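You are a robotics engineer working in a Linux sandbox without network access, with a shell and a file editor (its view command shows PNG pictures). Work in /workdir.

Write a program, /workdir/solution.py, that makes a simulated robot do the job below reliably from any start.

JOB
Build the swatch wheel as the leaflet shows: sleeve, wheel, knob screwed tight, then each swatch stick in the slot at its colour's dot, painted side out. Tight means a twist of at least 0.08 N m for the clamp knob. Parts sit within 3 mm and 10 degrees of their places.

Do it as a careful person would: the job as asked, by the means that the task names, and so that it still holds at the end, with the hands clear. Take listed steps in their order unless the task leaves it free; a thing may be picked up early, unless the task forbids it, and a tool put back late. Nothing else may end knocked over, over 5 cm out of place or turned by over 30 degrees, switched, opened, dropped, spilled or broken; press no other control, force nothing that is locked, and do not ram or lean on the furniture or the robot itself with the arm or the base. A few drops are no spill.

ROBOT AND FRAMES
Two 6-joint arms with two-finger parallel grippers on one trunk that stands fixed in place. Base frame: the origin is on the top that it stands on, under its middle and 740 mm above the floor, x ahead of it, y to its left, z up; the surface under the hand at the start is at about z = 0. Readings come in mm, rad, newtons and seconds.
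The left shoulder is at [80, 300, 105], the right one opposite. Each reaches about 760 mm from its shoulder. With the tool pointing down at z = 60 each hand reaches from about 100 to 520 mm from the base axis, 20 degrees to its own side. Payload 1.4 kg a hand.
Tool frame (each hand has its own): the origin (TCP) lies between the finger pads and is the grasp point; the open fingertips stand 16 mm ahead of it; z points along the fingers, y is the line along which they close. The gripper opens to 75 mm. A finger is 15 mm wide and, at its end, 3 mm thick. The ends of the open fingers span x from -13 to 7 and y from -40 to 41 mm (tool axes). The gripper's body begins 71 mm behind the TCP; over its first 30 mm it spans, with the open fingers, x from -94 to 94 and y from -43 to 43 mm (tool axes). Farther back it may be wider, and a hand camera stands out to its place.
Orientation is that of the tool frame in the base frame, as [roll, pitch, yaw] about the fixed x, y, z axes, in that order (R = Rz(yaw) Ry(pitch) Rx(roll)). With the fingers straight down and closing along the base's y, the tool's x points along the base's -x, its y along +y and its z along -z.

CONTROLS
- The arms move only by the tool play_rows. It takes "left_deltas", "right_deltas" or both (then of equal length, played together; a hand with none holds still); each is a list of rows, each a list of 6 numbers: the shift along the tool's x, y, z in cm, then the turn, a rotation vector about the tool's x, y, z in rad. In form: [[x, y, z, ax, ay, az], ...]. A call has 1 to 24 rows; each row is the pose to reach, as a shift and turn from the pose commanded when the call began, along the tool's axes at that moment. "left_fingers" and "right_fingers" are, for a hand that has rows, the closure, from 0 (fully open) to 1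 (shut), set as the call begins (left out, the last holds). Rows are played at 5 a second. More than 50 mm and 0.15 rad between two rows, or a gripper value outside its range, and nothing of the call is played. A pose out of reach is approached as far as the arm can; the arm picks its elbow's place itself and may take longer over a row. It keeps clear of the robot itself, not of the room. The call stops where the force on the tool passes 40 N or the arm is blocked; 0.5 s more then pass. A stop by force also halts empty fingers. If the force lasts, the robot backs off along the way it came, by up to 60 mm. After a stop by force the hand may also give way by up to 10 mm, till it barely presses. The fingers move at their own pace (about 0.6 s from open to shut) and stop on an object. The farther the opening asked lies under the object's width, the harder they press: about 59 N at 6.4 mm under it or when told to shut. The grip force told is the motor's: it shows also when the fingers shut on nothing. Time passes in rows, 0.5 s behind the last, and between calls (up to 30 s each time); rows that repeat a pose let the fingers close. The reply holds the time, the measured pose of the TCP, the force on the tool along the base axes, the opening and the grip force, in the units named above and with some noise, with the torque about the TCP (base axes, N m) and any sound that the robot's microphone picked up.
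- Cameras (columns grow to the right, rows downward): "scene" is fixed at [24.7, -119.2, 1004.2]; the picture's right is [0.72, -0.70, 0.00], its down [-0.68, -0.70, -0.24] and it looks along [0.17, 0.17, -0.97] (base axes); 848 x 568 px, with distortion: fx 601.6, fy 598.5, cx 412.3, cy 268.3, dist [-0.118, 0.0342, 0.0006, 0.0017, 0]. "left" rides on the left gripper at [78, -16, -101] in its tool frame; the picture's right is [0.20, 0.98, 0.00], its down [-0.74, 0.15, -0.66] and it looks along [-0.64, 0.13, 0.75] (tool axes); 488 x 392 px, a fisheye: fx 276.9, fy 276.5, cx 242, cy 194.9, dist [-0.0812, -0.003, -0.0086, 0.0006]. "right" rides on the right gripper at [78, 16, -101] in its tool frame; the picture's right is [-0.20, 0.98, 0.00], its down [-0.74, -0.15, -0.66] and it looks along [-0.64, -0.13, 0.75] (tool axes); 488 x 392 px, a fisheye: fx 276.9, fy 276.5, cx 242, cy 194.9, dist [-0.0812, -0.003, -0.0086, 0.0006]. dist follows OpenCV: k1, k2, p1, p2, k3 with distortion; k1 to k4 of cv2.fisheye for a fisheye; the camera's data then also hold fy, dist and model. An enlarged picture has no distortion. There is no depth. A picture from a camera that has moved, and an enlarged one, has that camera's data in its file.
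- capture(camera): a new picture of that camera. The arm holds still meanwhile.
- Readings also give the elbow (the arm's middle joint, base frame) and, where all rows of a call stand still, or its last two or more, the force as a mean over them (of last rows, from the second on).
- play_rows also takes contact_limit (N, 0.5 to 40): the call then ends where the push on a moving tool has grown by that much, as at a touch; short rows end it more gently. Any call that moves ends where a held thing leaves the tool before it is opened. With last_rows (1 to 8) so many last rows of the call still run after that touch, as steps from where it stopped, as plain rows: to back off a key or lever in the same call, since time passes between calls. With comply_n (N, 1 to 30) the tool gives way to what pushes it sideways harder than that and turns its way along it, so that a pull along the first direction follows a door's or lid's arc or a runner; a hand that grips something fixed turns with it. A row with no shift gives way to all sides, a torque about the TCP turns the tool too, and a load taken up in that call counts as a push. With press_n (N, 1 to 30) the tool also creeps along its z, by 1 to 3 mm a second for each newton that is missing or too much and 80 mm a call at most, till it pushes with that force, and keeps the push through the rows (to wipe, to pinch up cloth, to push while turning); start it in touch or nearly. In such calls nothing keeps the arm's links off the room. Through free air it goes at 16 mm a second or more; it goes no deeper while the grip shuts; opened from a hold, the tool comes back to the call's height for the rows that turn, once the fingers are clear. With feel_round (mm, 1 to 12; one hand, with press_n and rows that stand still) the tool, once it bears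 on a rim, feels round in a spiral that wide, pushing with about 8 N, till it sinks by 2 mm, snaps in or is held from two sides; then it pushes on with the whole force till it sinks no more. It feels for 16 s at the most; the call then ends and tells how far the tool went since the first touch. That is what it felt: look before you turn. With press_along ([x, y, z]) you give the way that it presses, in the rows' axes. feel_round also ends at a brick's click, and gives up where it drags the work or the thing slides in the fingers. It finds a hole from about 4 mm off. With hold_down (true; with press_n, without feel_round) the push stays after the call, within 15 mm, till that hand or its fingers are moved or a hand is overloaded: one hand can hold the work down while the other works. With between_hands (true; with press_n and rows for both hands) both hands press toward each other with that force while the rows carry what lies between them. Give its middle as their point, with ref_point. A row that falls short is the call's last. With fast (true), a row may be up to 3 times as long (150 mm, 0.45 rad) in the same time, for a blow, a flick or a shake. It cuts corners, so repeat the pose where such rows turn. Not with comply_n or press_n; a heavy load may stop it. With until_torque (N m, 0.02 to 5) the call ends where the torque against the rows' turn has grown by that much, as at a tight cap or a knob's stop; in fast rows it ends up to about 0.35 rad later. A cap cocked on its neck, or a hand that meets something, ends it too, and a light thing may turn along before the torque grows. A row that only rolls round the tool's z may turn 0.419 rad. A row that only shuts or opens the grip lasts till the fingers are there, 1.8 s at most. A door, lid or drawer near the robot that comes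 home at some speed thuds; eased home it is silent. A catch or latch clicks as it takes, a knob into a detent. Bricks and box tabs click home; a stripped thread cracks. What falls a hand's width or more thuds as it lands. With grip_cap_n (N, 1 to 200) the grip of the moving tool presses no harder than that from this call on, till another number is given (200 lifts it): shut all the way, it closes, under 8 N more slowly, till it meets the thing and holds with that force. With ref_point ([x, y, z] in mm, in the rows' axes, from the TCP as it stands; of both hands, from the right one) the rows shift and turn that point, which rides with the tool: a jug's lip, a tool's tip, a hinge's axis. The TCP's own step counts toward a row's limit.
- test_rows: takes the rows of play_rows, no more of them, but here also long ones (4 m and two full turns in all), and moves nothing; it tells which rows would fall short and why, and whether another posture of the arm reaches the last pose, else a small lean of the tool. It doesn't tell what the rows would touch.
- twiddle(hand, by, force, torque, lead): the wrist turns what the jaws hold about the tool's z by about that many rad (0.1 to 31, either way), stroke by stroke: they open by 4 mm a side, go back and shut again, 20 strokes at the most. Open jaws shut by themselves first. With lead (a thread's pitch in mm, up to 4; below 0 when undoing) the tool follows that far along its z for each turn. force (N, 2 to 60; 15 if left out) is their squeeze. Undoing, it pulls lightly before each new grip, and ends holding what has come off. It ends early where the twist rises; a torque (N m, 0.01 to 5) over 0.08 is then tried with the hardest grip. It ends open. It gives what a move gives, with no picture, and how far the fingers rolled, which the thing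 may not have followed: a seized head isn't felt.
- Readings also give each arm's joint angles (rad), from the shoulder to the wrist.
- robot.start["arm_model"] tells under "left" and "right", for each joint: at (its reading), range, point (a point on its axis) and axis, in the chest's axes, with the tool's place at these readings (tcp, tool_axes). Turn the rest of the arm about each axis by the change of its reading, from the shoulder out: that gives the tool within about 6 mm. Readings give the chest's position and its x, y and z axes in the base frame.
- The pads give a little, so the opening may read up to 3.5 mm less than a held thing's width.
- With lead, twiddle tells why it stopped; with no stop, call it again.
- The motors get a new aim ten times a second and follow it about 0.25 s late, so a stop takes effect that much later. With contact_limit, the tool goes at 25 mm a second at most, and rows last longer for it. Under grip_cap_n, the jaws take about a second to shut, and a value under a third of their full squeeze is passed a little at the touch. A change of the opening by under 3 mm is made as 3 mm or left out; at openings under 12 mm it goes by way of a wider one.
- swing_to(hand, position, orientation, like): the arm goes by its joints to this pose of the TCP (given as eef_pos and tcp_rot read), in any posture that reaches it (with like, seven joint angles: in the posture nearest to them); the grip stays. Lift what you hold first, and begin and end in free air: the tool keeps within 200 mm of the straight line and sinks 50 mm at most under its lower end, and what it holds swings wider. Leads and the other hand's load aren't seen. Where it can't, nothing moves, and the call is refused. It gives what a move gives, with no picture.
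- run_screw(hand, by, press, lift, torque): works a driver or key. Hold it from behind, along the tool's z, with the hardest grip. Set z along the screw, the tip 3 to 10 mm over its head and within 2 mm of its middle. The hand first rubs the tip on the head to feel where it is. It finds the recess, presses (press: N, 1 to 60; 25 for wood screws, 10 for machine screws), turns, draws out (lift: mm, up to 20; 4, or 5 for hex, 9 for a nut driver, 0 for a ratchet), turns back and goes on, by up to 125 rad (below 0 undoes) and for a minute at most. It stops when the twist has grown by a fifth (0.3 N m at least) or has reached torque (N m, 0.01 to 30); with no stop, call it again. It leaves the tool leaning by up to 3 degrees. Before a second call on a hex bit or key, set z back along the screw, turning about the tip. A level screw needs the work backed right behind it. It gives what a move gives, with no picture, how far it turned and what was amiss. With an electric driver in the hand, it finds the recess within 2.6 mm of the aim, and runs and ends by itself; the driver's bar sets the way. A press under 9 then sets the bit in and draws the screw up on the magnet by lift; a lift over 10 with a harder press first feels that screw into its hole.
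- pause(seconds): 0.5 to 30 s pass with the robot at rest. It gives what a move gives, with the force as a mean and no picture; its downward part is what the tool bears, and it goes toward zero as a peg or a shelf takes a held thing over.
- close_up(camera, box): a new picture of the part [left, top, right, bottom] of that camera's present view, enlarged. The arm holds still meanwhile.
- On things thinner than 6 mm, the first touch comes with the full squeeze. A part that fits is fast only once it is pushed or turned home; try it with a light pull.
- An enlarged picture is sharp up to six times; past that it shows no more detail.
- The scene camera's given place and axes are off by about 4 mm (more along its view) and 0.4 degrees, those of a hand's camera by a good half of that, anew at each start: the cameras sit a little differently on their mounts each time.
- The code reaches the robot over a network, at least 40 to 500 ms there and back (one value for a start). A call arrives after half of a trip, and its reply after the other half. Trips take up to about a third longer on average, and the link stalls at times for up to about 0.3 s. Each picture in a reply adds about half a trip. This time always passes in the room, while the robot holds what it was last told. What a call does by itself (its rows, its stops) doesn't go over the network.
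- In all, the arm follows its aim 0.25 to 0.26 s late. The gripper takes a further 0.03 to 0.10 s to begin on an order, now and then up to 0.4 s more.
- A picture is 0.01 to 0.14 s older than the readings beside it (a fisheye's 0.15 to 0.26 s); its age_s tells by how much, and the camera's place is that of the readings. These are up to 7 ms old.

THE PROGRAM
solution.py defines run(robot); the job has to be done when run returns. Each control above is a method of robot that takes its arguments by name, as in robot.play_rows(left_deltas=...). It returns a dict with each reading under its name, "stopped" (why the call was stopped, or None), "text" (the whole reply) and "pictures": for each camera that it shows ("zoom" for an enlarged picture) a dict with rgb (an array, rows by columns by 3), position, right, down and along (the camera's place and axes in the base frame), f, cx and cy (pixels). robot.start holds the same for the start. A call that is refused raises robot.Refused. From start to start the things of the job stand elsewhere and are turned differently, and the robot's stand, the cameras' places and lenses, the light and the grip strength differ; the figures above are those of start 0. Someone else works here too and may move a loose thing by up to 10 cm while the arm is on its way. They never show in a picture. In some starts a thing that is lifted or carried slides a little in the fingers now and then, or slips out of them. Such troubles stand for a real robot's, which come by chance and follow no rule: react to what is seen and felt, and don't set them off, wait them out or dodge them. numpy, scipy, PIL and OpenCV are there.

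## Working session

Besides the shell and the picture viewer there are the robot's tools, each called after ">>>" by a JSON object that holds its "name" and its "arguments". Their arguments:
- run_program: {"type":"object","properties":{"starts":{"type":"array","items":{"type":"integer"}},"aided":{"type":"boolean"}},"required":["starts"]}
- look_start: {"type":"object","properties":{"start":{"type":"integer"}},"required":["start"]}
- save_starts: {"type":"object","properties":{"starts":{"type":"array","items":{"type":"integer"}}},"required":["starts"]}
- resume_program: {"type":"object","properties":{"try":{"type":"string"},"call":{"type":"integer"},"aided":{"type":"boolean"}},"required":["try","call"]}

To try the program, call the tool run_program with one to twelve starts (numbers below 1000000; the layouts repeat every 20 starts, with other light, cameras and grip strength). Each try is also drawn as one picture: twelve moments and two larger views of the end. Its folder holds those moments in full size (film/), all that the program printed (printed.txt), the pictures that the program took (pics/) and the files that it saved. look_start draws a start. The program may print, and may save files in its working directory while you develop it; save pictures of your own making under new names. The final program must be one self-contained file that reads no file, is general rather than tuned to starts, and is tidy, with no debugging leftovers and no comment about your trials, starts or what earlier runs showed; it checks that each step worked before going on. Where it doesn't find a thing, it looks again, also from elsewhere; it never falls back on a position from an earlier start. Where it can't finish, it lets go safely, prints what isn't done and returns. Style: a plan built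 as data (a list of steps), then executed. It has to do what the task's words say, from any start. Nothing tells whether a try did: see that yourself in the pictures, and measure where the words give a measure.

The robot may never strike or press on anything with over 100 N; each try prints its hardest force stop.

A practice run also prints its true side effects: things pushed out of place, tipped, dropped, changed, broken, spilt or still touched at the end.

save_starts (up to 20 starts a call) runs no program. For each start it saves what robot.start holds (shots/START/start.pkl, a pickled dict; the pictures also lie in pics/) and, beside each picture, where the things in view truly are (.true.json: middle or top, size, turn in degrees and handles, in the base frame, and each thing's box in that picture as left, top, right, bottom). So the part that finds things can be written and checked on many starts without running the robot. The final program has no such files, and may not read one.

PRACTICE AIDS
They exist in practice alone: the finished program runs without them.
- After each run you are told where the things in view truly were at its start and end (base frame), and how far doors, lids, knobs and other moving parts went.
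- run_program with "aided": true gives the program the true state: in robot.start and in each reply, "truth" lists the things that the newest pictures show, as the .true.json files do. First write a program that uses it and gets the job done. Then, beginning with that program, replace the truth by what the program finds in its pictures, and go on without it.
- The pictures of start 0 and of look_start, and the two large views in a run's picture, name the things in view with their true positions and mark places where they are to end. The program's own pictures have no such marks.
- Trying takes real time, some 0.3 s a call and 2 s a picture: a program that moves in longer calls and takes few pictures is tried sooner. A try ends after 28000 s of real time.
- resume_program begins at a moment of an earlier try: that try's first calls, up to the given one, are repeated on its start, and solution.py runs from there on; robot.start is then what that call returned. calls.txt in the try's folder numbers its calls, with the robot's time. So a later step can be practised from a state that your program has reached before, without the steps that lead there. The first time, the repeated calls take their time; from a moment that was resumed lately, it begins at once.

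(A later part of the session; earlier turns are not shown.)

>>> {"name": "run_program", "arguments": {"starts": [0,4,6,7,9], "aided": true}}

```text
start 0: the program ran to its end; ended at 455 s after 229 calls; force stops 0; side effects: none; picture: runs/015_start0/film.png
truly, at the start (base frame, mm): spacer sleeve middle [328.0, -103.0, 33.0], turned 95.0 degrees; slotted wheel middle [390.0, 219.0, 25.0], turned -2.0 degrees; red swatch stick middle [227.0, 152.0, 45.0], turned -90.0 degrees; orange swatch stick middle [227.0, -160.0, 45.0], turned -90.0 degrees; yellow swatch stick middle [227.0, 288.0, 45.0], turned -90.0 degrees; green swatch stick middle [227.0, -228.0, 45.0], turned -90.0 degrees; teal swatch stick middle [227.0, 220.0, 45.0], turned -90.0 degrees; blue swatch stick middle [227.0, -92.0, 45.0], turned -90.0 degrees; purple swatch stick middle [227.0, -262.0, 45.0], turned -90.0 degrees; pink swatch stick middle [227.0, 322.0, 45.0], turned -90.0 degrees; brown swatch stick middle [227.0, -194.0, 45.0], turned -90.0 degrees; black swatch stick middle [227.0, 254.0, 45.0], turned -90.0 degrees; white swatch stick middle [227.0, -126.0, 45.0], turned -90.0 degrees; grey swatch stick middle [227.0, 186.0, 45.0], turned -90.0 degrees; clamp knob middle [327.0, -239.0, 17.0], turned 43.0 degrees; green parts board middle [330.0, 30.0, 10.0], turned -90.0 degrees
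truly, at the end (base frame, mm): spacer sleeve middle [295.0, 30.0, 47.0], turned 65.0 degrees; slotted wheel middle [295.0, 30.0, 89.0], turned -90.0 degrees; red swatch stick middle [228.0, 152.0, 45.0], turned -90.0 degrees; orange swatch stick middle [228.0, -160.0, 45.0], turned -90.0 degrees; yellow swatch stick middle [228.0, 288.0, 45.0], turned -90.0 degrees; green swatch stick middle [228.0, -228.0, 45.0], turned -90.0 degrees; teal swatch stick middle [228.0, 220.0, 45.0], turned -90.0 degrees; blue swatch stick middle [228.0, -92.0, 45.0], turned -90.0 degrees; purple swatch stick middle [228.0, -262.0, 45.0], turned -90.0 degrees; pink swatch stick middle [228.0, 322.0, 45.0], turned -90.0 degrees; brown swatch stick middle [228.0, -194.0, 45.0], turned -90.0 degrees; black swatch stick middle [228.0, 254.0, 45.0], turned -90.0 degrees; white swatch stick middle [228.0, -126.0, 45.0], turned -90.0 degrees; grey swatch stick middle [228.0, 186.0, 45.0], turned -90.0 degrees; clamp knob middle [295.0, 30.0, 114.0], turned 92.0 degrees; swatch wheel foot middle [295.0, 30.0, 63.0], turned -90.0 degrees

start 4: the program ran to its end; ended at 393 s after 218 calls; force stops 0; side effects: none; picture: runs/015_start4/film.png
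truly, at the start (base frame, mm): spacer sleeve middle [381.0, -112.0, 33.0], turned -77.0 degrees; slotted wheel middle [353.0, 234.0, 25.0], turned -44.0 degrees; orange swatch stick middle [227.0, -160.0, 45.0], turned -90.0 degrees; yellow swatch stick middle [227.0, 288.0, 45.0], turned -90.0 degrees; green swatch stick middle [227.0, -228.0, 45.0], turned -90.0 degrees; blue swatch stick middle [227.0, -92.0, 45.0], turned -90.0 degrees; purple swatch stick middle [227.0, -262.0, 45.0], turned -90.0 degrees; pink swatch stick middle [227.0, 322.0, 45.0], turned -90.0 degrees; brown swatch stick middle [227.0, -194.0, 45.0], turned -90.0 degrees; black swatch stick middle [227.0, 254.0, 45.0], turned -90.0 degrees; white swatch stick middle [227.0, -126.0, 45.0], turned -90.0 degrees; clamp knob middle [337.0, -215.0, 17.0], turned 99.0 degrees; swatch wheel leaflet middle [587.0, 69.0, 133.0], turned -87.0 degrees; green parts board middle [330.0, 30.0, 10.0], turned -90.0 degrees; swatch wheel foot middle [295.0, 30.0, 63.0], turned -90.0 degrees
truly, at the end (base frame, mm): spacer sleeve middle [295.0, 30.0, 47.0], turned -92.0 degrees; slotted wheel middle [295.0, 30.0, 89.0], turned -90.0 degrees; red swatch stick middle [228.0, 152.0, 45.0], turned -90.0 degrees; orange swatch stick middle [228.0, -160.0, 45.0], turned -90.0 degrees; yellow swatch stick middle [228.0, 288.0, 45.0], turned -90.0 degrees; green swatch stick middle [228.0, -228.0, 45.0], turned -90.0 degrees; teal swatch stick middle [228.0, 220.0, 45.0], turned -90.0 degrees; blue swatch stick middle [228.0, -92.0, 45.0], turned -90.0 degrees; purple swatch stick middle [228.0, -262.0, 45.0], turned -90.0 degrees; pink swatch stick middle [228.0, 322.0, 45.0], turned -90.0 degrees; brown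 swatch stick middle [228.0, -194.0, 45.0], turned -90.0 degrees; black swatch stick middle [228.0, 254.0, 45.0], turned -90.0 degrees; white swatch stick middle [228.0, -126.0, 45.0], turned -90.0 degrees; grey swatch stick middle [228.0, 186.0, 45.0], turned -90.0 degrees; clamp knob middle [295.0, 30.0, 114.0], turned 153.0 degrees; swatch wheel foot middle [295.0, 30.0, 63.0], turned -90.0 degrees

start 6: the program ran to its end; ended at 488 s after 222 calls; force stops 0; side effects: none; picture: runs/015_start6/film.png
truly, at the start (base frame, mm): spacer sleeve middle [385.0, -152.0, 33.0], turned 178.0 degrees; slotted wheel middle [375.0, 255.0, 25.0], turned 7.0 degrees; red swatch stick middle [227.0, 152.0, 45.0], turned -90.0 degrees; orange swatch stick middle [227.0, -160.0, 45.0], turned -90.0 degrees; yellow swatch stick middle [227.0, 288.0, 45.0], turned -90.0 degrees; green swatch stick middle [227.0, -228.0, 45.0], turned -90.0 degrees; teal swatch stick middle [227.0, 220.0, 45.0], turned -90.0 degrees; blue swatch stick middle [227.0, -92.0, 45.0], turned -90.0 degrees; purple swatch stick middle [227.0, -262.0, 45.0], turned -90.0 degrees; pink swatch stick middle [227.0, 322.0, 45.0], turned -90.0 degrees; brown swatch stick middle [227.0, -194.0, 45.0], turned -90.0 degrees; black swatch stick middle [227.0, 254.0, 45.0], turned -90.0 degrees; white swatch stick middle [227.0, -126.0, 45.0], turned -90.0 degrees; grey swatch stick middle [227.0, 186.0, 45.0], turned -90.0 degrees; clamp knob middle [360.0, -205.0, 17.0], turned -90.0 degrees; green parts board middle [330.0, 30.0, 10.0], turned -90.0 degrees
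truly, at the end (base frame, mm): spacer sleeve middle [295.0, 30.0, 47.0], turned 165.0 degrees; slotted wheel middle [295.0, 30.0, 89.0], turned -90.0 degrees; red swatch stick middle [228.0, 152.0, 45.0], turned -90.0 degrees; orange swatch stick middle [228.0, -160.0, 45.0], turned -90.0 degrees; yellow swatch stick middle [228.0, 288.0, 45.0], turned -90.0 degrees; green swatch stick middle [228.0, -228.0, 45.0], turned -90.0 degrees; teal swatch stick middle [228.0, 220.0, 45.0], turned -90.0 degrees; blue swatch stick middle [228.0, -92.0, 45.0], turned -90.0 degrees; purple swatch stick middle [228.0, -262.0, 45.0], turned -90.0 degrees; pink swatch stick middle [228.0, 322.0, 45.0], turned -90.0 degrees; brown swatch stick middle [228.0, -194.0, 45.0], turned -90.0 degrees; black swatch stick middle [228.0, 254.0, 45.0], turned -90.0 degrees; white swatch stick middle [228.0, -126.0, 45.0], turned -90.0 degrees; grey swatch stick middle [228.0, 186.0, 45.0], turned -90.0 degrees; clamp knob middle [295.0, 30.0, 114.0], turned -90.0 degrees; swatch wheel foot middle [295.0, 30.0, 63.0], turned -90.0 degrees

start 7: the program ran to its end; ended at 75 s after 38 calls; force stops 0; side effects: none; picture: runs/015_start7/film.png
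truly, at the start (base frame, mm): spacer sleeve middle [425.0, -112.0, 33.0], turned 130.0 degrees; slotted wheel middle [365.0, 235.0, 25.0], turned -70.0 degrees; red swatch stick middle [227.0, 152.0, 45.0], turned -90.0 degrees; orange swatch stick middle [227.0, -160.0, 45.0], turned -90.0 degrees; yellow swatch stick middle [227.0, 288.0, 45.0], turned -90.0 degrees; green swatch stick middle [227.0, -228.0, 45.0], turned -90.0 degrees; teal swatch stick middle [227.0, 220.0, 45.0], turned -90.0 degrees; blue swatch stick middle [227.0, -92.0, 45.0], turned -90.0 degrees; purple swatch stick middle [227.0, -262.0, 45.0], turned -90.0 degrees; pink swatch stick middle [227.0, 322.0, 45.0], turned -90.0 degrees; brown swatch stick middle [227.0, -194.0, 45.0], turned -90.0 degrees; black swatch stick middle [227.0, 254.0, 45.0], turned -90.0 degrees; white swatch stick middle [227.0, -126.0, 45.0], turned -90.0 degrees; grey swatch stick middle [227.0, 186.0, 45.0], turned -90.0 degrees; clamp knob middle [360.0, -205.0, 17.0], turned -90.0 degrees; green parts board middle [330.0, 30.0, 10.0], turned -90.0 degrees
truly, at the end (base frame, mm): spacer sleeve middle [425.0, -112.0, 33.0], turned 130.0 degrees; slotted wheel middle [365.0, 235.0, 25.0], turned -70.0 degrees; red swatch stick middle [227.0, 152.0, 45.0], turned -90.0 degrees; orange swatch stick middle [227.0, -160.0, 45.0], turned -90.0 degrees; yellow swatch stick middle [227.0, 288.0, 45.0], turned -90.0 degrees; green swatch stick middle [227.0, -228.0, 45.0], turned -90.0 degrees; teal swatch stick middle [227.0, 220.0, 45.0], turned -90.0 degrees; blue swatch stick middle [227.0, -92.0, 45.0], turned -90.0 degrees; purple swatch stick middle [227.0, -262.0, 45.0], turned -90.0 degrees; pink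 swatch stick middle [227.0, 322.0, 45.0], turned -90.0 degrees; brown swatch stick middle [227.0, -194.0, 45.0], turned -90.0 degrees; black swatch stick middle [227.0, 254.0, 45.0], turned -90.0 degrees; white swatch stick middle [227.0, -126.0, 45.0], turned -90.0 degrees; grey swatch stick middle [227.0, 186.0, 45.0], turned -90.0 degrees; clamp knob middle [360.0, -205.0, 17.0], turned -90.0 degrees; green parts board middle [330.0, 30.0, 10.0], turned -90.0 degrees
CRASH <run_path>.Setback: the sleeve could not be fitted

start 9: the program ran to its end; ended at 433 s after 247 calls; force stops 0; side effects: none; picture: runs/015_start9/film.png
truly, at the start (base frame, mm): spacer sleeve middle [367.0, -176.0, 33.0], turned 177.0 degrees; slotted wheel middle [365.0, 235.0, 25.0], turned -70.0 degrees; orange swatch stick middle [227.0, -160.0, 45.0], turned -90.0 degrees; yellow swatch stick middle [227.0, 288.0, 45.0], turned -90.0 degrees; green swatch stick middle [227.0, -228.0, 45.0], turned -90.0 degrees; blue swatch stick middle [227.0, -92.0, 45.0], turned -90.0 degrees; purple swatch stick middle [227.0, -262.0, 45.0], turned -90.0 degrees; pink swatch stick middle [227.0, 322.0, 45.0], turned -90.0 degrees; brown swatch stick middle [227.0, -194.0, 45.0], turned -90.0 degrees; black swatch stick middle [227.0, 254.0, 45.0], turned -90.0 degrees; white swatch stick middle [227.0, -126.0, 45.0], turned -90.0 degrees; clamp knob middle [321.0, -226.0, 17.0], turned 82.0 degrees; green parts board middle [330.0, 30.0, 10.0], turned -90.0 degrees; swatch wheel foot middle [295.0, 30.0, 63.0], turned -90.0 degrees; swatch wheel leaflet middle [591.0, -30.0, 133.0], turned -93.0 degrees
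truly, at the end (base frame, mm): spacer sleeve middle [294.0, 30.0, 47.0], turned 162.0 degrees; slotted wheel middle [295.0, 30.0, 89.0], turned -91.0 degrees; red swatch stick middle [228.0, 152.0, 45.0], turned -90.0 degrees; orange swatch stick middle [228.0, -160.0, 45.0], turned -90.0 degrees; yellow swatch stick middle [228.0, 288.0, 45.0], turned -90.0 degrees; green swatch stick middle [228.0, -228.0, 45.0], turned -90.0 degrees; teal swatch stick middle [228.0, 220.0, 45.0], turned -90.0 degrees; blue swatch stick middle [228.0, -92.0, 45.0], turned -90.0 degrees; purple swatch stick middle [228.0, -262.0, 45.0], turned -90.0 degrees; pink swatch stick middle [228.0, 322.0, 45.0], turned -90.0 degrees; brown swatch stick middle [228.0, -194.0, 45.0], turned -90.0 degrees; black swatch stick middle [228.0, 254.0, 45.0], turned -90.0 degrees; white swatch stick middle [228.0, -126.0, 45.0], turned -90.0 degrees; grey swatch stick middle [228.0, 186.0, 45.0], turned -90.0 degrees; clamp knob middle [295.0, 30.0, 114.0], turned 113.0 degrees; swatch wheel foot middle [295.0, 30.0, 63.0], turned -90.0 degrees
```

```bash
cd /workdir; for s in 0 4 6 9; do echo "--- $s"; grep -E "STROKED|TORQUESTOP|BLOCKED|SETBACK|UNSEEN|NOWATCH|clock" runs/015_start$s/log.txt | cut -c1-260; done; echo; cut -c1-170 runs/015_start7/log.txt | grep -v "^ *[0-9]* *ok" | sed -n 20,90p
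```

```text
--- 0
 24 SETBACK the sleeve is not where it was
 96 BLOCKED
121 STROKED 0 [0.0 0.2 6.3 1.2 1.0 45.0] [301.2 30.8 7.3 -0.2 0.1 -0.1] [301.3 30.9 73.0 -0.1 0.1 -0.2] [([295.0, 30.0, 120.0], -144.0, 0), ([295.0, 30.0, 89.0], -90.0, 0), ([295.0, 30.0, 63.0], -90.0, 0)]
132 STROKED 1 [-0.0 0.1 5.7 1.3 1.2 45.0] [301.1 30.8 7.3 -0.2 0.1 0.2] [301.2 30.9 73.0 -0.1 0.1 -0.1] [([295.0, 30.0, 119.0], -17.0, 0), ([295.0, 30.0, 89.0], -90.0, 0), ([295.0, 30.0, 63.0], -90.0, 0)]
143 STROKED 2 [0.0 0.1 5.2 0.5 0.9 45.0] [301.2 30.9 7.3 -0.2 0.1 0.5] [301.2 31.1 73.0 -0.2 0.2 -0.0] [([295.0, 30.0, 118.0], 107.0, 0), ([295.0, 30.0, 89.0], -90.0, 0), ([295.0, 30.0, 63.0], -90.0, 0)]
154 STROKED 3 [-0.0 0.1 4.7 0.4 0.7 45.0] [301.4 31.0 7.3 -0.2 0.1 1.0] [301.5 31.2 73.0 -0.2 0.2 0.1] [([295.0, 30.0, 118.0], -121.0, 0), ([295.0, 30.0, 89.0], -90.0, 0), ([295.0, 30.0, 63.0], -90.0, 0)]
165 STROKED 4 [-0.0 0.0 4.0 0.5 0.5 45.0] [301.6 31.0 7.3 -0.2 0.1 0.1] [301.7 31.2 73.1 -0.2 0.1 0.1] [([295.0, 30.0, 117.0], 10.0, 0), ([295.0, 30.0, 89.0], -90.0, 0), ([295.0, 30.0, 63.0], -90.0, 0)]
176 STROKED 5 [-0.1 0.1 3.4 1.3 0.7 45.0] [301.0 30.4 7.3 -0.2 0.1 0.2] [301.2 30.6 73.1 -0.2 0.1 -0.3] [([295.0, 30.0, 117.0], 138.0, 0), ([295.0, 30.0, 89.0], -90.0, 0), ([295.0, 30.0, 63.0], -90.0, 0)]
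187 STROKED 6 [0.0 0.1 2.7 1.2 -0.7 45.0] [300.8 30.4 7.3 -0.2 0.1 0.0] [300.9 30.6 73.1 -0.2 0.1 -0.3] [([295.0, 30.0, 116.0], -93.0, 0), ([295.0, 30.0, 89.0], -90.0, 0), ([295.0, 30.0, 63.0], -90.0, 0)]
198 STROKED 7 [-0.1 -0.3 1.9 3.9 -2.1 45.0] [301.1 30.7 7.3 -0.2 0.1 -0.6] [301.2 31.0 73.1 -0.2 0.1 -0.1] [([295.0, 30.0, 115.0], 36.0, 0), ([295.0, 30.0, 89.0], -90.0, 0), ([295.0, 30.0, 63.0], -90.0, 0)]
208 STROKED 8 [0.1 -0.3 1.9 3.6 -3.1 44.9] [301.4 30.8 7.3 -0.2 0.1 -0.6] [301.4 31.2 73.2 -0.2 0.1 -0.1] [([295.0, 30.0, 115.0], 161.0, 0), ([295.0, 30.0, 89.0], -90.0, 0), ([295.0, 30.0, 63.0], -90.0, 0)]
214 TORQUESTOP the left arm: stopped in row 11 (left hand): the torque grew by the amount asked; the commanded pose is now the measured one [-45.4 20.0 66.4 88.1 -2.6 -42.5]
218 STROKED 9 [0.1 -0.3 1.7 3.3 -3.6 44.9] [301.3 30.8 7.3 -0.2 0.1 -0.4] [301.4 31.2 73.2 -0.2 0.1 -0.0] [([295.0, 30.0, 114.0], 89.0, 0), ([295.0, 30.0, 89.0], -90.0, 0), ([295.0, 30.0, 63.0], -90.0, 0)]
224 TORQUESTOP the left arm: stopped in row 2 (left hand): the torque grew by the amount asked; the commanded pose is now the measured one [-45.0 18.1 68.8 96.5 -5.3 -111.5]
228 STROKED 10 [0.1 -0.2 1.5 3.4 -3.7 44.9] [301.4 31.2 7.3 -0.2 0.1 -0.6] [301.5 31.6 73.1 -0.1 0.1 0.1] [([295.0, 30.0, 114.0], 92.0, 0), ([295.0, 30.0, 89.0], -90.0, 0), ([295.0, 30.0, 63.0], -90.0, 0)]
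229 clock 454.4 real 876 cpu 33
--- 4
109 STROKED 0 [0.0 0.2 6.2 0.6 0.6 45.0] [289.3 28.2 7.4 -0.2 0.1 0.2] [289.8 28.3 72.9 -0.4 0.1 0.1] [([295.0, 30.0, 120.0], -74.0, 0), ([295.0, 30.0, 89.0], -90.0, 0), ([295.0, 30.0, 63.0], -90.0, 0)]
120 STROKED 1 [-0.1 0.2 5.8 -0.3 0.7 45.0] [289.6 27.9 7.4 -0.2 0.1 0.3] [290.1 28.1 73.1 -0.5 -0.1 0.3] [([295.0, 30.0, 119.0], 60.0, 0), ([295.0, 30.0, 89.0], -90.0, 0), ([295.0, 30.0, 63.0], -90.0, 0)]
131 STROKED 2 [-0.2 0.1 5.5 -0.2 0.9 45.0] [289.8 27.6 7.4 -0.2 0.1 0.3] [290.4 27.8 73.2 -0.5 -0.2 0.3] [([295.0, 30.0, 118.0], -165.0, 0), ([295.0, 30.0, 89.0], -90.0, 0), ([295.0, 30.0, 63.0], -90.0, 0)]
142 STROKED 3 [-0.1 0.1 4.7 0.2 0.6 45.0] [289.6 28.2 7.4 -0.2 0.1 0.1] [290.1 28.5 73.2 -0.3 0.0 0.1] [([295.0, 30.0, 118.0], -30.0, 0), ([295.0, 30.0, 89.0], -90.0, 0), ([295.0, 30.0, 63.0], -90.0, 0)]
153 STROKED 4 [-0.0 0.1 4.2 0.3 0.5 45.0] [289.3 28.4 7.4 -0.2 0.1 -0.0] [289.8 28.8 73.2 -0.3 0.2 -0.1] [([295.0, 30.0, 117.0], 105.0, 0), ([295.0, 30.0, 89.0], -90.0, 0), ([295.0, 30.0, 63.0], -90.0, 0)]
164 STROKED 5 [0.1 0.1 3.7 0.6 -0.2 45.0] [289.8 28.4 7.4 -0.2 0.1 0.3] [290.3 28.7 73.3 -0.4 0.1 0.1] [([295.0, 30.0, 117.0], -120.0, 0), ([295.0, 30.0, 89.0], -90.0, 0), ([295.0, 30.0, 63.0], -90.0, 0)]
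175 STROKED 6 [-0.3 -0.6 3.1 2.6 -1.1 45.0] [289.1 27.4 7.4 -0.2 0.1 0.1] [289.6 27.9 73.3 -0.5 0.2 -0.1] [([295.0, 30.0, 116.0], 15.0, 0), ([295.0, 30.0, 89.0], -90.0, 0), ([295.0, 30.0, 63.0], -90.0, 0)]
186 STROKED 7 [-0.2 -0.4 3.1 1.6 -1.0 45.0] [289.1 27.6 7.4 -0.2 0.1 0.3] [289.6 28.1 73.3 -0.3 0.1 -0.1] [([295.0, 30.0, 115.0], 151.0, 0), ([295.0, 30.0, 89.0], -90.0, 0), ([295.0, 30.0, 63.0], -90.0, 0)]
196 STROKED 8 [-0.1 -0.2 2.4 1.5 -1.0 45.0] [289.6 28.0 7.4 -0.2 0.1 0.0] [290.1 28.5 73.3 -0.4 0.1 0.1] [([295.0, 30.0, 115.0], -75.0, 0), ([295.0, 30.0, 89.0], -90.0, 0), ([295.0, 30.0, 63.0], -90.0, 0)]
204 TORQUESTOP the left arm: stopped in row 4 (left hand): the torque grew by the amount asked; the commanded pose is now the measured one [-49.1 20.5 65.4 86.8 5.2 20.3]
208 STROKED 9 [-0.1 -0.1 1.9 1.5 -0.8 45.0] [289.9 28.2 7.4 -0.2 0.1 -0.2] [290.4 28.5 73.3 -0.4 0.1 0.2] [([295.0, 30.0, 114.0], 153.0, 0), ([295.0, 30.0, 89.0], -90.0, 0), ([295.0, 30.0, 63.0], -90.0, 0)]
213 TORQUESTOP the left arm: stopped in row 3 (left hand): the torque grew by the amount asked; the commanded pose is now the measured one [-45.3 17.9 68.8 95.6 -5.4 -108.7]
217 STROKED 10 [-0.2 -0.2 1.7 2.4 -1.3 45.0] [289.8 28.4 7.3 -0.2 0.1 -0.2] [290.3 28.8 73.4 -0.3 -0.0 -0.2] [([295.0, 30.0, 114.0], 153.0, 0), ([295.0, 30.0, 89.0], -90.0, 0), ([295.0, 30.0, 63.0], -90.0, 0)]
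218 clock 393.4 real 767 cpu 30
--- 6
 88 BLOCKED
111 STROKED 0 [0.1 0.2 5.7 0.9 -0.5 -0.0] [289.9 30.7 7.4 -0.1 0.1 -0.0] [290.1 30.9 72.8 -0.1 -0.0 0.1] [([295.0, 30.0, 120.0], 46.0, 0), ([295.0, 30.0, 89.0], -90.0, 0), ([295.0, 30.0, 63.0], -90.0, 0)]
122 STROKED 1 [-0.0 0.2 5.1 1.2 -0.4 0.0] [290.0 30.5 7.4 -0.1 0.1 -0.0] [290.3 30.7 72.8 -0.1 -0.0 0.2] [([295.0, 30.0, 119.0], -178.0, 0), ([295.0, 30.0, 89.0], -90.0, 0), ([295.0, 30.0, 63.0], -90.0, 0)]
133 STROKED 2 [0.2 0.1 4.6 0.6 -1.0 -0.0] [290.2 30.5 7.4 -0.1 0.1 -0.4] [290.4 30.7 72.9 -0.2 0.1 0.2] [([295.0, 30.0, 119.0], -41.0, 0), ([295.0, 30.0, 89.0], -90.0, 0), ([295.0, 30.0, 63.0], -90.0, 0)]
144 STROKED 3 [0.0 0.1 3.9 0.6 -0.4 -0.0] [289.8 30.2 7.4 -0.1 0.1 -0.7] [290.0 30.4 72.9 -0.1 0.0 0.1] [([295.0, 30.0, 118.0], 99.0, 0), ([295.0, 30.0, 89.0], -90.0, 0), ([295.0, 30.0, 63.0], -90.0, 0)]
155 STROKED 4 [0.2 0.1 3.4 1.0 -1.0 -0.0] [290.4 30.8 7.4 -0.1 0.1 -0.2] [290.6 31.0 72.9 -0.1 0.0 0.3] [([295.0, 30.0, 117.0], -121.0, 0), ([295.0, 30.0, 89.0], -90.0, 0), ([295.0, 30.0, 63.0], -90.0, 0)]
167 STROKED 5 [0.2 0.1 2.8 0.6 -1.4 -0.0] [290.2 30.6 7.4 -0.1 0.1 -0.8] [290.4 30.9 72.9 -0.1 0.0 0.2] [([295.0, 30.0, 117.0], 15.0, 0), ([295.0, 30.0, 89.0], -90.0, 0), ([295.0, 30.0, 63.0], -90.0, 0)]
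178 STROKED 6 [0.1 -0.1 2.2 0.9 -1.3 -0.0] [290.2 30.4 7.4 -0.2 0.1 -1.0] [290.4 30.7 73.0 -0.1 -0.0 0.2] [([295.0, 30.0, 116.0], 150.0, 0), ([295.0, 30.0, 89.0], -90.0, 0), ([295.0, 30.0, 63.0], -90.0, 0)]
189 STROKED 7 [0.1 0.1 1.8 1.3 -1.6 -0.0] [290.3 30.8 7.4 -0.2 0.1 -1.0] [290.5 31.1 73.0 -0.1 0.0 0.3] [([295.0, 30.0, 115.0], -75.0, 0), ([295.0, 30.0, 89.0], -90.0, 0), ([295.0, 30.0, 63.0], -90.0, 0)]
200 STROKED 8 [0.3 0.1 1.2 1.7 -2.1 -0.0] [290.4 30.9 7.4 -0.2 0.1 -1.9] [290.5 31.2 73.0 -0.2 0.1 0.2] [([295.0, 30.0, 115.0], 60.0, 0), ([295.0, 30.0, 89.0], -90.0, 0), ([295.0, 30.0, 63.0], -90.0, 0)]
207 TORQUESTOP the left arm: stopped in row 6 (left hand): the torque grew by the amount asked; the commanded pose is now the measured one [-51.7 19.1 67.0 85.3 5.2 36.1]
211 STROKED 9 [0.1 -0.0 0.7 2.4 -2.3 0.0] [290.0 30.0 7.4 -0.2 0.1 -1.5] [290.2 30.2 73.1 -0.1 -0.1 -0.0] [([295.0, 30.0, 114.0], -90.0, 0), ([295.0, 30.0, 89.0], -90.0, 0), ([295.0, 30.0, 63.0], -90.0, 0)]
217 TORQUESTOP the left arm: stopped in row 3 (left hand): the torque grew by the amount asked; the commanded pose is now the measured one [-47.2 17.2 69.5 91.2 -7.5 -93.8]
221 STROKED 10 [0.1 -0.1 0.7 2.8 -2.3 0.0] [290.4 30.6 7.4 -0.2 0.1 -1.0] [290.7 30.9 73.1 -0.1 0.1 0.1] [([295.0, 30.0, 114.0], -90.0, 0), ([295.0, 30.0, 89.0], -90.0, 0), ([295.0, 30.0, 63.0], -90.0, 0)]
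222 clock 487.5 real 930 cpu 30
--- 9
 73 SETBACK the knob is not where it was
 97 BLOCKED
105 BLOCKED
112 BLOCKED
138 STROKED 0 [0.2 0.1 6.0 -0.4 -0.1 30.0] [284.5 30.6 7.3 -0.2 0.1 1.4] [284.5 30.4 72.9 -0.2 0.0 0.4] [([295.0, 30.0, 120.0], -114.0, 0), ([295.0, 30.0, 89.0], -91.0, 0), ([295.0, 30.0, 63.0], -90.0, 0)]
149 STROKED 1 [0.1 0.1 5.5 -0.0 0.4 30.0] [284.8 30.9 7.3 -0.2 0.1 1.4] [284.8 30.7 73.0 -0.2 0.0 0.6] [([295.0, 30.0, 119.0], 18.0, 0), ([295.0, 30.0, 89.0], -91.0, 0), ([295.0, 30.0, 63.0], -90.0, 0)]
160 STROKED 2 [0.1 0.1 5.0 0.2 0.2 30.0] [285.3 30.8 7.3 -0.2 0.1 1.6] [285.4 30.6 73.0 -0.3 -0.1 0.9] [([295.0, 30.0, 118.0], 151.0, 0), ([295.0, 30.0, 89.0], -91.0, 0), ([295.0, 30.0, 63.0], -90.0, 0)]
171 STROKED 3 [0.1 0.1 4.5 0.6 0.3 30.0] [284.8 30.7 7.3 -0.2 0.1 1.6] [284.8 30.5 73.1 -0.3 -0.1 0.5] [([295.0, 30.0, 118.0], -75.0, 0), ([295.0, 30.0, 89.0], -91.0, 0), ([295.0, 30.0, 63.0], -90.0, 0)]
182 STROKED 4 [0.2 0.1 3.9 0.1 -0.5 30.0] [285.1 30.9 7.3 -0.2 0.1 1.6] [285.2 30.7 73.2 -0.3 -0.1 0.7] [([295.0, 30.0, 117.0], 60.0, 0), ([295.0, 30.0, 89.0], -91.0, 0), ([295.0, 30.0, 63.0], -90.0, 0)]
193 STROKED 5 [-0.4 -0.9 3.6 1.0 -2.6 30.0] [284.6 30.0 7.3 -0.2 0.1 1.7] [284.8 30.2 73.3 -0.4 -0.0 0.5] [([295.0, 30.0, 117.0], -165.0, 0), ([295.0, 30.0, 89.0], -91.0, 0), ([295.0, 30.0, 63.0], -90.0, 0)]
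204 STROKED 6 [-0.5 -1.5 3.9 1.9 -4.4 30.0] [284.4 29.8 7.3 -0.1 0.1 2.5] [284.7 30.2 73.3 -0.3 -0.0 0.4] [([295.0, 30.0, 116.0], -30.0, 0), ([295.0, 30.0, 89.0], -91.0, 0), ([295.0, 30.0, 63.0], -90.0, 0)]
215 STROKED 7 [-0.5 -1.7 4.0 2.5 -5.0 30.0] [284.4 29.5 7.3 -0.1 0.1 3.4] [284.7 30.0 73.3 -0.3 -0.0 0.4] [([295.0, 30.0, 115.0], 106.0, 0), ([295.0, 30.0, 89.0], -91.0, 0), ([295.0, 30.0, 63.0], -90.0, 0)]
226 STROKED 8 [-0.6 -1.6 3.8 3.9 -5.0 30.0] [284.2 29.5 7.3 -0.1 0.1 4.3] [284.4 30.0 73.3 -0.3 -0.1 0.4] [([295.0, 30.0, 115.0], -119.0, 0), ([295.0, 30.0, 89.0], -91.0, 0), ([295.0, 30.0, 63.0], -90.0, 0)]
233 TORQUESTOP the left arm: stopped in row 4 (left hand): the torque grew by the amount asked; the commanded pose is now the measured one [-52.2 18.1 67.7 81.8 1.8 16.7]
237 STROKED 9 [-0.6 -1.5 3.4 4.6 -4.5 30.1] [284.6 29.6 7.3 -0.1 0.1 3.6] [284.9 30.0 73.4 -0.3 -0.1 0.5] [([295.0, 30.0, 114.0], 113.0, 0), ([295.0, 30.0, 89.0], -91.0, 0), ([295.0, 30.0, 63.0], -90.0, 0)]
242 TORQUESTOP the left arm: stopped in row 2 (left hand): the torque grew by the amount asked; the commanded pose is now the measured one [-48.6 15.5 70.6 91.6 -7.8 -107.7]
246 STROKED 10 [-0.2 -1.2 3.1 3.7 -5.5 30.0] [284.3 29.5 7.3 -0.1 0.1 3.3] [284.3 29.8 73.3 -0.2 -0.0 0.1] [([295.0, 30.0, 114.0], 113.0, 0), ([295.0, 30.0, 89.0], -91.0, 0), ([295.0, 30.0, 63.0], -90.0, 0)]
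247 clock 432.6 real 820 cpu 33

 12    FAIL sleeve n56 s0.51 x1 [-2.4 -2.3 -1.5 0.0 -0.1 -0.7]
 12       search knob 12944 score 0.57 [378.0 -209.0 8.0 0.0 0.0 0.0] 0.2s
 13 r play_ 6 [272.9 -356.1 236.1 -179.5 25.9 165.1] w 74.9 F [1.5 0.2 1.3] 
 14 l play_ 5 [204.2 246.1 163.0 -179.6 18.0 165.1] w 74.9 F [1.7 0.2 1.7] 
 15 l PIC 
 16 l play_ 5 [268.4 353.7 233.2 179.6 25.1 -165.1] w 74.9 F [-1.8 -1.2 -2.7] 
 17 r play_ 7 [207.5 -182.6 117.1 179.9 33.3 -179.6] w 74.9 F [2.1 0.2 2.0] 
 18 r PIC 
 18 MISFIT [2.0 0.4 0.5 1.3 2.5 0.8 1.4 0.8 0.4 1.0 0.3 1.4] [5.0 8.0 1.0 10.0 3.0 6.0 11.0 0.0 9.0 2.0 7.0 4.0]
 18 ===== sleeve
 19 r play_ 6 [282.2 -27.2 143.5 -179.5 18.3 -149.9] w 74.9 F [-0.7 -1.3 -1.3] 
 20 r PIC 
 20       search sleeve 12807 score 0.44 [438.0 -116.0 8.0 0.0 0.0 0.0] 0.2s
 20    FAIL sleeve n56 s0.43 x1 [-0.2 -1.5 -1.3 0.1 -0.1 4.2]
 21 r play_ 6 [262.0 3.1 139.8 178.1 26.2 179.5] w 74.9 F [1.1 -0.5 -0.7] 
 22 r PIC 
 22       search sleeve 12813 score 0.28 [258.0 -161.0 8.0 0.0 0.0 0.0] 0.9s
 22 PLAN grip sleeve right open 50 q [23.0 -15.0 124.0 58.0 -32.0 -66.0] tilt 35 0.2s
 23 r play_ 16 [255.3 -164.6 84.8 -179.4 34.3 -89.9] w 49.9 F [0.1 -0.1 2.1] 
 24 r PIC [124, 0, 344, 219]
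 24    FAIL sleeve n46 s0.14 x0 [-0.2 -0.2 -0.0 -0.0 0.2 0.2]
 24 SETBACK the sleeve is not where it was
 25 l swing 0 [268.3 352.8 234.5 179.5 25.3 -165.3] w 74.9 F [0.9 -0.4 1.6] 
 26 r play_ 6 [255.9 -165.9 120.2 -179.8 34.6 -89.9] w 49.9 F [0.5 1.0 -1.7] 
 27 r swing 0 [255.9 -165.9 120.2 -179.8 34.6 -89.9] w 49.9 F [0.3 0.7 0.0] 
 28 r play_ 6 [254.5 -191.8 152.8 -179.7 10.9 -89.9] w 74.9 F [0.8 -0.6 2.2] 
 29 r PIC 
 29       search sleeve 12839 score 0.41 [438.0 -116.0 8.0 0.0 0.0 0.0] 0.2s
 29 PLAN grip sleeve right open 50 q [29.0 14.0 97.0 37.0 8.0 8.0] tilt 35 0.0s
 30 r play_ 12 [429.4 -113.8 81.8 179.9 34.4 -163.6] w 49.9 F [-0.9 0.0 -0.2] 
 31 r PIC [119, 1, 336, 217]
 31    FAIL sleeve n56 s0.39 x2 [1.2 -0.9 1.3 0.1 0.0 3.9]
 31 SETBACK the sleeve is not where it was
 32 l swing 0 [268.2 352.6 234.5 179.5 25.2 -165.4] w 74.9 F [0.1 -0.6 1.0] 
 33 r play_ 6 [432.7 -114.1 119.5 179.8 34.5 -163.9] w 49.9 F [-1.3 -0.1 -1.1] 
 34 r swing 0 [432.9 -114.0 119.5 179.8 34.5 -163.9] w 49.9 F [0.0 0.5 -0.9] 
 35 r play_ 5 [394.8 -121.9 149.5 -179.4 10.5 -164.0] w 74.9 F [-5.1 -1.8 -2.1] 
 36 r PIC 
 36       search sleeve 12837 score 0.53 [441.0 -116.0 8.0 0.0 0.0 0.0] 0.4s
 36 PLAN grip sleeve right open 50 q [29.0 14.0 98.0 36.0 8.0 8.0] tilt 35 0.1s
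 37 r play_ 5 [435.2 -116.2 79.5 179.3 34.2 -165.5] w 49.9 F [4.5 1.8 0.8] 
 38 r PIC [117, 0, 341, 224]
 38    FAIL sleeve n56 s0.34 x4 [1.1 1.2 2.0 -0.2 0.0 2.4]
 38 SETBACK the sleeve is not where it was
 38 Traceback (most recent call last):
  File "solution.py", line 1571, in run
    try: _run(robot)
         ~~~~^^^^^^^
  File "solution.py", line 1473, in run
    job.fit(n)
    ~~~~~~~^^^
  File "solution.py", line 1463, in fit
    raise Setback(f"the {name} could not be fitted")
<run_path>.Setback: the sleeve could not be fitted

 38 clock 74.9 real 145 cpu 19
 38 left errors [-0.4 -0.1 -1.1 -4.3 -0.3 -2.1] mount [-0.2 -0.3 -0.9 -0.0 0.2 -0.1] base [-1.7 5.9 2.3 0.4 -0.6 -0.5]
 38 right errors [-0.3 -0.1 -1.0 -1.9 -0.7 3.2] mount [-0.0 0.5 -0.4 0.0 0.1 -0.1] base [1.2 -5.5 1.2 -0.6 -0.6 -0.4]
 38 board [343.7 26.1 8.2 -0.0 0.0 -0.7]
 38 foot [309.3 26.6 7.6 -0.1 0.0 -0.7]
 38 rack [242.7 234.4 8.9 0.0 0.0 179.4]
 38 rack [238.3 -179.8 10.1 0.1 -0.0 179.4]
 38 sleeve None
 38 wheel [381.5 231.0 8.2 0.0 0.0 19.3]
 38 knob [373.6 -211.6 8.0 -0.0 -0.0 0.0]
 38 red [241.8 149.5 8.9 0.0 0.0 179.4]
 38 orange [238.5 -162.8 10.0 0.1 -0.0 179.4]
 38 yellow [243.3 285.4 8.9 0.0 0.0 179.4]
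 38 green [237.7 -230.8 10.1 0.1 -0.0 179.4]
 38 teal [242.5 217.4 8.9 0.0 0.0 179.4]
 38 blue [239.2 -94.8 10.0 0.1 -0.0 179.4]
```

```bash
cd /workdir && for s in 0 4; do echo "--- $s"; grep -n "STROKED 7" -A60 runs/015_start$s/log.txt | grep -v " ok " | cut -c1-210 | cut -d- -f2- | head -48; done; cat runs/015_start0/printed.txt | head
```

```text
--- 0
0.1 -0.3 1.9 3.9 -2.1 45.0] [301.1 30.7 7.3 -0.2 0.1 -0.6] [301.2 31.0 73.1 -0.2 0.1 -0.1] [([295.0, 30.0, 115.0], 36.0, 0), ([295.0, 30.0, 89.0], -90.0, 0), ([295.0, 30.0, 63.0], -90.0, 0)]
199 l play_ 2 [299.0 29.2 126.0 -180.0 8.2 -111.4] w 56.4 F [0.7 -0.1 0.5] 
200 l play_ 2 [300.4 29.3 125.7 -179.7 8.4 -110.3] w 56.4 F [1.0 -0.9 0.5] 
200 gripat [0.7 0.2 -0.4 0.1 -0.6 -1.7]
201 l play_ 4 [299.7 30.0 125.7 -179.8 8.5 -110.4] w 38.4 F [3.0 -1.5 1.1] T [0.0, 0.03, 0.01] G 0.1 
202 l play_ 4 [300.2 29.5 125.5 -179.6 8.4 -110.3] w 28.8 F [2.3 -1.8 0.8] 
203 l play_ 16 [300.5 32.8 125.2 -179.5 8.7 135.9] w 28.8 F [-1.1 2.5 -0.8] T [0.04, 0.03, 0.01] G 15.8 
204 l play_ 16 [303.7 31.7 124.9 179.7 7.8 15.8] w 28.8 F [1.7 -1.3 0.7] T [-0.19, 0.02, 0.03] G 15.8 
205 l play_ 4 [302.9 32.6 124.9 180.0 7.9 15.8] w 55.8 F [0.3 1.6 -1.2] 
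206 l play_ 16 [296.5 33.2 128.4 -179.5 8.0 127.6] w 55.8 F [-1.2 1.5 -0.9] 
207 l play_ 16 [298.6 29.7 125.9 179.9 7.8 -112.6] w 55.8 F [2.6 -3.5 2.1] 
208 l PIC [138, 6, 341, 210]
208 STROKED 8 [0.1 -0.3 1.9 3.6 -3.1 44.9] [301.4 30.8 7.3 -0.2 0.1 -0.6] [301.4 31.2 73.2 -0.2 0.1 -0.1] [([295.0, 30.0, 115.0], 161.0, 0), ([295.0, 30.0, 89.0], -90.0, 0), ([295.0, 30.0, 63.0], -90.0, 0)]
209 l play_ 2 [299.7 29.3 124.4 -179.9 7.9 -111.8] w 55.8 F [1.1 -2.3 1.7] 
210 l play_ 2 [300.0 29.8 125.8 -179.6 8.0 -111.1] w 55.8 F [2.3 -1.9 1.5] 
211 l play_ 2 [300.7 29.5 125.4 -179.3 8.0 -112.0] w 55.8 F [0.9 -0.2 -0.6] 
211 gripat [0.8 0.2 -0.1 0.7 -0.2 -0.1]
212 l play_ 4 [300.8 29.6 125.4 -179.3 8.1 -112.0] w 37.8 F [0.8 -1.6 0.6] T [-0.01, 0.03, 0.0] G 0.1 
213 l play_ 4 [300.3 29.6 125.0 -179.3 8.1 -112.0] w 27.6 F [1.9 -1.7 1.2] 
214 l play_ 16 [299.8 32.2 125.2 -179.6 8.1 176.8] w 27.6 F [0.5 -1.5 0.3] T [0.0, -0.02, 0.01] G 16.8 stopped in row 11 (left hand): the torque grew by the amount asked; the commanded pose is now the measu
214 TORQUESTOP the left arm: stopped in row 11 (left hand): the torque grew by the amount asked; the commanded pose is now the measured one [-45.4 20.0 66.4 88.1 -2.6 -42.5]
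215 l play_ 4 [299.6 32.1 125.2 -179.7 8.1 176.7] w 55.8 F [0.3 -0.3 0.4] 
216 l swing 0 [299.5 32.0 125.2 -179.6 8.1 176.7] w 55.8 F [0.3 0.1 0.3] 
217 l play_ 11 [299.3 28.4 126.4 180.0 7.7 -112.6] w 55.8 F [3.3 -2.3 1.6] 
218 l PIC [140, 8, 342, 211]
218 STROKED 9 [0.1 -0.3 1.7 3.3 -3.6 44.9] [301.3 30.8 7.3 -0.2 0.1 -0.4] [301.4 31.2 73.2 -0.2 0.1 -0.0] [([295.0, 30.0, 114.0], 89.0, 0), ([295.0, 30.0, 89.0], -90.0, 0), ([295.0, 30.0, 63.0], -90.0, 0)]
219 l play_ 2 [299.6 29.0 126.0 -179.9 8.0 -112.2] w 55.8 F [-0.2 -0.8 -0.1] 
220 l play_ 2 [300.3 29.4 125.9 -179.8 8.3 -111.8] w 55.8 F [0.2 0.8 0.3] 
221 l play_ 2 [301.3 30.3 125.7 -179.6 8.7 -111.8] w 55.8 F [0.4 1.3 -0.4] 
221 gripat [-0.3 -0.1 -0.2 0.4 -0.9 -0.3]
222 l play_ 4 [301.3 30.2 125.8 -179.6 8.7 -111.8] w 37.8 F [0.4 0.3 -0.6] T [0.0, -0.02, -0.05] G 0.1 
223 l play_ 4 [301.2 30.3 125.8 -179.6 8.7 -111.8] w 29.1 F [-0.8 0.5 -0.2] 
224 l play_ 16 [300.6 29.7 125.7 -179.7 8.3 -114.2] w 29.1 F [-0.1 0.4 1.6] T [-0.07, -0.14, -0.16] G 16.5 stopped in row 2 (left hand): the torque grew by the amount asked; the commanded pose is now the me
224 TORQUESTOP the left arm: stopped in row 2 (left hand): the torque grew by the amount asked; the commanded pose is now the measured one [-45.0 18.1 68.8 96.5 -5.3 -111.5]
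225 l play_ 4 [300.9 29.6 125.7 -179.6 8.3 -113.9] w 56.1 F [0.4 -0.3 0.5] 
226 l swing 0 [300.9 29.5 125.7 -179.6 8.3 -113.9] w 56.1 F [0.5 -0.8 0.5] 
227 l play_ 1 [300.0 28.8 126.0 180.0 7.6 -112.6] w 56.1 F [-0.6 0.5 -0.6] 
228 l PIC [140, 8, 343, 210]
228 STROKED 10 [0.1 -0.2 1.5 3.4 -3.7 44.9] [301.4 31.2 7.3 -0.2 0.1 -0.6] [301.5 31.6 73.1 -0.1 0.1 0.1] [([295.0, 30.0, 114.0], 92.0, 0), ([295.0, 30.0, 89.0], -90.0, 0), ([295.0, 30.0, 63.0], -90.0, 0)]
229 l play_ 6 [312.0 17.8 163.3 -176.2 6.1 -112.3] w 56.1 F [-1.2 0.3 -0.4] 
229 clock 454.4 real 876 cpu 33
229 left errors [0.0 0.2 -0.6 -0.5 -2.0 0.6] mount [0.6 -0.4 -0.6 0.0 0.3 0.1] base [1.7 -4.4 -1.3 -0.2 -0.8 0.1]
229 right errors [0.4 0.1 -0.5 -4.0 1.8 -2.3] mount [2.7 0.7 -2.2 -0.1 0.0 -0.1] base [-6.7 2.6 3.0 0.2 -0.5 0.6]
229 board [336.2 30.9 8.2 -0.0 0.0 0.5]
229 foot [301.4 31.2 7.3 -0.2 0.1 -0.6]
229 rack [231.0 237.0 9.0 0.0 -0.0 -179.5]
229 rack [234.9 -177.5 9.6 0.1 0.0 -179.4]
229 sleeve [301.7 31.9 22.7 1.5 -0.6 -30.6]
--- 4
0.2 -0.4 3.1 1.6 -1.0 45.0] [289.1 27.6 7.4 -0.2 0.1 0.3] [289.6 28.1 73.3 -0.3 0.1 -0.1] [([295.0, 30.0, 115.0], 151.0, 0), ([295.0, 30.0, 89.0], -90.0, 0), ([295.0, 30.0, 63.0], -90.0, 0)]
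187 l play_ 2 [286.8 27.3 125.7 179.7 8.2 -120.7] w 56.4 F [1.4 -0.9 1.0] 
188 l play_ 2 [288.0 27.1 126.2 -179.9 8.4 -118.7] w 56.4 F [2.3 -2.6 1.3] 
188 gripat [0.2 0.7 -0.7 -0.1 -0.6 -1.2]
189 l play_ 4 [287.0 26.9 126.1 -179.9 8.4 -118.9] w 32.9 F [0.3 0.7 -0.4] T [0.0, 0.03, -0.02] G 0.5 
190 l play_ 4 [287.9 26.1 126.0 -179.6 8.3 -118.8] w 27.3 F [0.1 0.7 -0.1] 
191 l play_ 16 [287.5 31.8 125.9 -179.9 8.5 128.0] w 27.3 F [0.1 1.8 0.2] T [-0.1, 0.07, 0.05] G 19.9 
192 l play_ 15 [293.0 29.8 125.7 179.8 7.3 15.5] w 27.3 F [1.6 -0.7 0.5] T [-0.13, 0.02, 0.03] G 20.3 
193 l play_ 4 [292.0 30.3 125.3 179.9 7.3 15.4] w 56.4 F [1.8 -0.8 0.9] 
194 l play_ 16 [283.5 31.1 128.6 -179.6 8.1 127.2] w 56.4 F [-3.1 2.9 -1.3] 
195 l play_ 15 [284.7 25.5 126.5 179.9 7.6 -120.4] w 56.4 F [2.0 -1.5 1.8] 
196 l PIC [139, 7, 345, 213]
196 STROKED 8 [-0.1 -0.2 2.4 1.5 -1.0 45.0] [289.6 28.0 7.4 -0.2 0.1 0.0] [290.1 28.5 73.3 -0.4 0.1 0.1] [([295.0, 30.0, 115.0], -75.0, 0), ([295.0, 30.0, 89.0], -90.0, 0), ([295.0, 30.0, 63.0], -90.0, 0)]
197 l play_ 2 [286.5 26.7 126.6 179.9 7.6 -120.4] w 56.4 F [-0.5 -0.2 0.2] 
198 l play_ 2 [286.8 28.4 124.8 179.7 8.1 -118.9] w 56.4 F [0.9 -0.1 0.3] 
199 l play_ 2 [286.4 28.9 124.5 179.6 8.2 -119.8] w 56.4 F [0.1 0.1 -0.4] 
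200 l play_ 2 [287.0 28.5 125.6 179.8 8.2 -119.7] w 56.4 F [-1.3 1.9 -1.4] 
200 gripat [0.2 2.4 -0.1 -0.3 -0.4 -0.2]
201 l play_ 4 [287.0 28.5 125.6 179.8 8.2 -119.7] w 32.5 F [-0.1 0.8 -2.4] T [-0.01, 0.0, -0.03] G 0.1 
202 l play_ 4 [288.2 27.5 126.0 -179.8 8.1 -119.7] w 27.3 F [-0.1 0.2 1.0] 
203 l play_ 15 [288.6 30.6 125.6 -179.9 8.1 127.8] w 27.3 F [-0.1 0.0 -0.3] T [-0.02, -0.01, 0.09] G 21.1 
204 l play_ 15 [290.2 30.7 125.4 179.8 8.1 107.6] w 27.3 F [-0.8 -0.2 -0.5] T [-0.01, -0.02, -0.01] G 21.2 stopped in row 4 (left hand): the torque grew by the amount asked; the commanded pose is now the me
204 TORQUESTOP the left arm: stopped in row 4 (left hand): the torque grew by the amount asked; the commanded pose is now the measured one [-49.1 20.5 65.4 86.8 5.2 20.3]
205 l play_ 4 [290.2 30.7 125.3 179.8 8.1 107.5] w 56.4 F [0.3 0.6 0.1] 
206 l swing 0 [290.2 30.7 125.3 179.8 8.1 107.5] w 56.4 F [0.9 1.3 -0.6] 
207 l play_ 19 [289.0 23.2 127.0 -179.4 7.3 -120.4] w 56.4 F [1.5 -1.8 0.9] 
208 l PIC [147, 9, 351, 213]
208 STROKED 9 [-0.1 -0.1 1.9 1.5 -0.8 45.0] [289.9 28.2 7.4 -0.2 0.1 -0.2] [290.4 28.5 73.3 -0.4 0.1 0.2] [([295.0, 30.0, 114.0], 153.0, 0), ([295.0, 30.0, 89.0], -90.0, 0), ([295.0, 30.0, 63.0], -90.0, 0)]
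209 l play_ 2 [287.0 26.2 126.0 180.0 7.5 -120.1] w 56.4 F [1.6 -2.1 0.8] 
210 l play_ 2 [288.8 27.5 125.7 -179.8 8.2 -119.3] w 56.4 F [0.2 -0.5 -0.1] 
210 gripat [0.4 0.5 -0.2 0.1 -0.4 -0.7]
211 l play_ 4 [288.4 27.9 125.7 -179.9 8.2 -119.2] w 32.5 F [0.7 0.1 -0.7] T [-0.05, -0.02, -0.03] G 0.0 
212 l play_ 4 [288.7 27.5 125.7 -179.8 8.2 -119.2] w 27.6 F [-2.6 1.0 -0.2] 
213 l play_ 16 [288.8 27.1 125.7 -179.7 8.1 -119.6] w 27.6 F [-0.2 -0.9 0.5] T [-0.04, -0.05, -0.03] G 17.2 stopped in row 3 (left hand): the torque grew by the amount asked; the commanded pose is now the m
213 TORQUESTOP the left arm: stopped in row 3 (left hand): the torque grew by the amount asked; the commanded pose is now the measured one [-45.3 17.9 68.8 95.6 -5.4 -108.7]
214 l play_ 4 [288.8 27.2 125.7 -179.8 7.9 -119.6] w 55.8 F [0.2 0.3 0.5] 
215 l swing 0 [288.8 27.2 125.7 -179.8 7.9 -119.6] w 55.8 F [0.3 0.5 0.3] 
216 l play_ 1 [289.1 27.8 125.8 -179.9 7.8 -120.0] w 55.8 F [-0.6 -0.1 0.0] 
217 l PIC [143, 3, 349, 209]
217 STROKED 10 [-0.2 -0.2 1.7 2.4 -1.3 45.0] [289.8 28.4 7.3 -0.2 0.1 -0.2] [290.3 28.8 73.4 -0.3 -0.0 -0.2] [([295.0, 30.0, 114.0], 153.0, 0), ([295.0, 30.0, 89.0], -90.0, 0), ([295.0, 30.0, 63.0], -90.0, 
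218 l play_ 6 [300.3 16.9 165.2 -176.4 6.8 -119.7] w 55.8 F [0.2 0.9 -1.2] 
218 clock 393.4 real 767 cpu 30
218 left errors [-0.3 -0.0 -0.9 0.3 -1.8 2.0] mount [0.5 0.7 2.9 0.0 -0.4 -0.1] base [-3.1 -2.4 -3.0 0.1 -0.6 -0.4]
218 right errors [-0.1 0.0 -0.1 1.0 -0.9 -2.9] mount [2.4 -1.7 0.1 -0.2 0.0 -0.3] base [0.7 -0.3 1.6 -0.2 -0.7 -0.2]
218 board [323.7 28.5 8.2 -0.0 0.0 0.0]
218 foot [289.8 28.4 7.3 -0.2 0.1 -0.2]
218 rack [220.2 235.4 9.6 -0.1 -0.0 -179.9]
218 rack [220.5 -178.7 9.9 0.1 -0.0 180.0]
```

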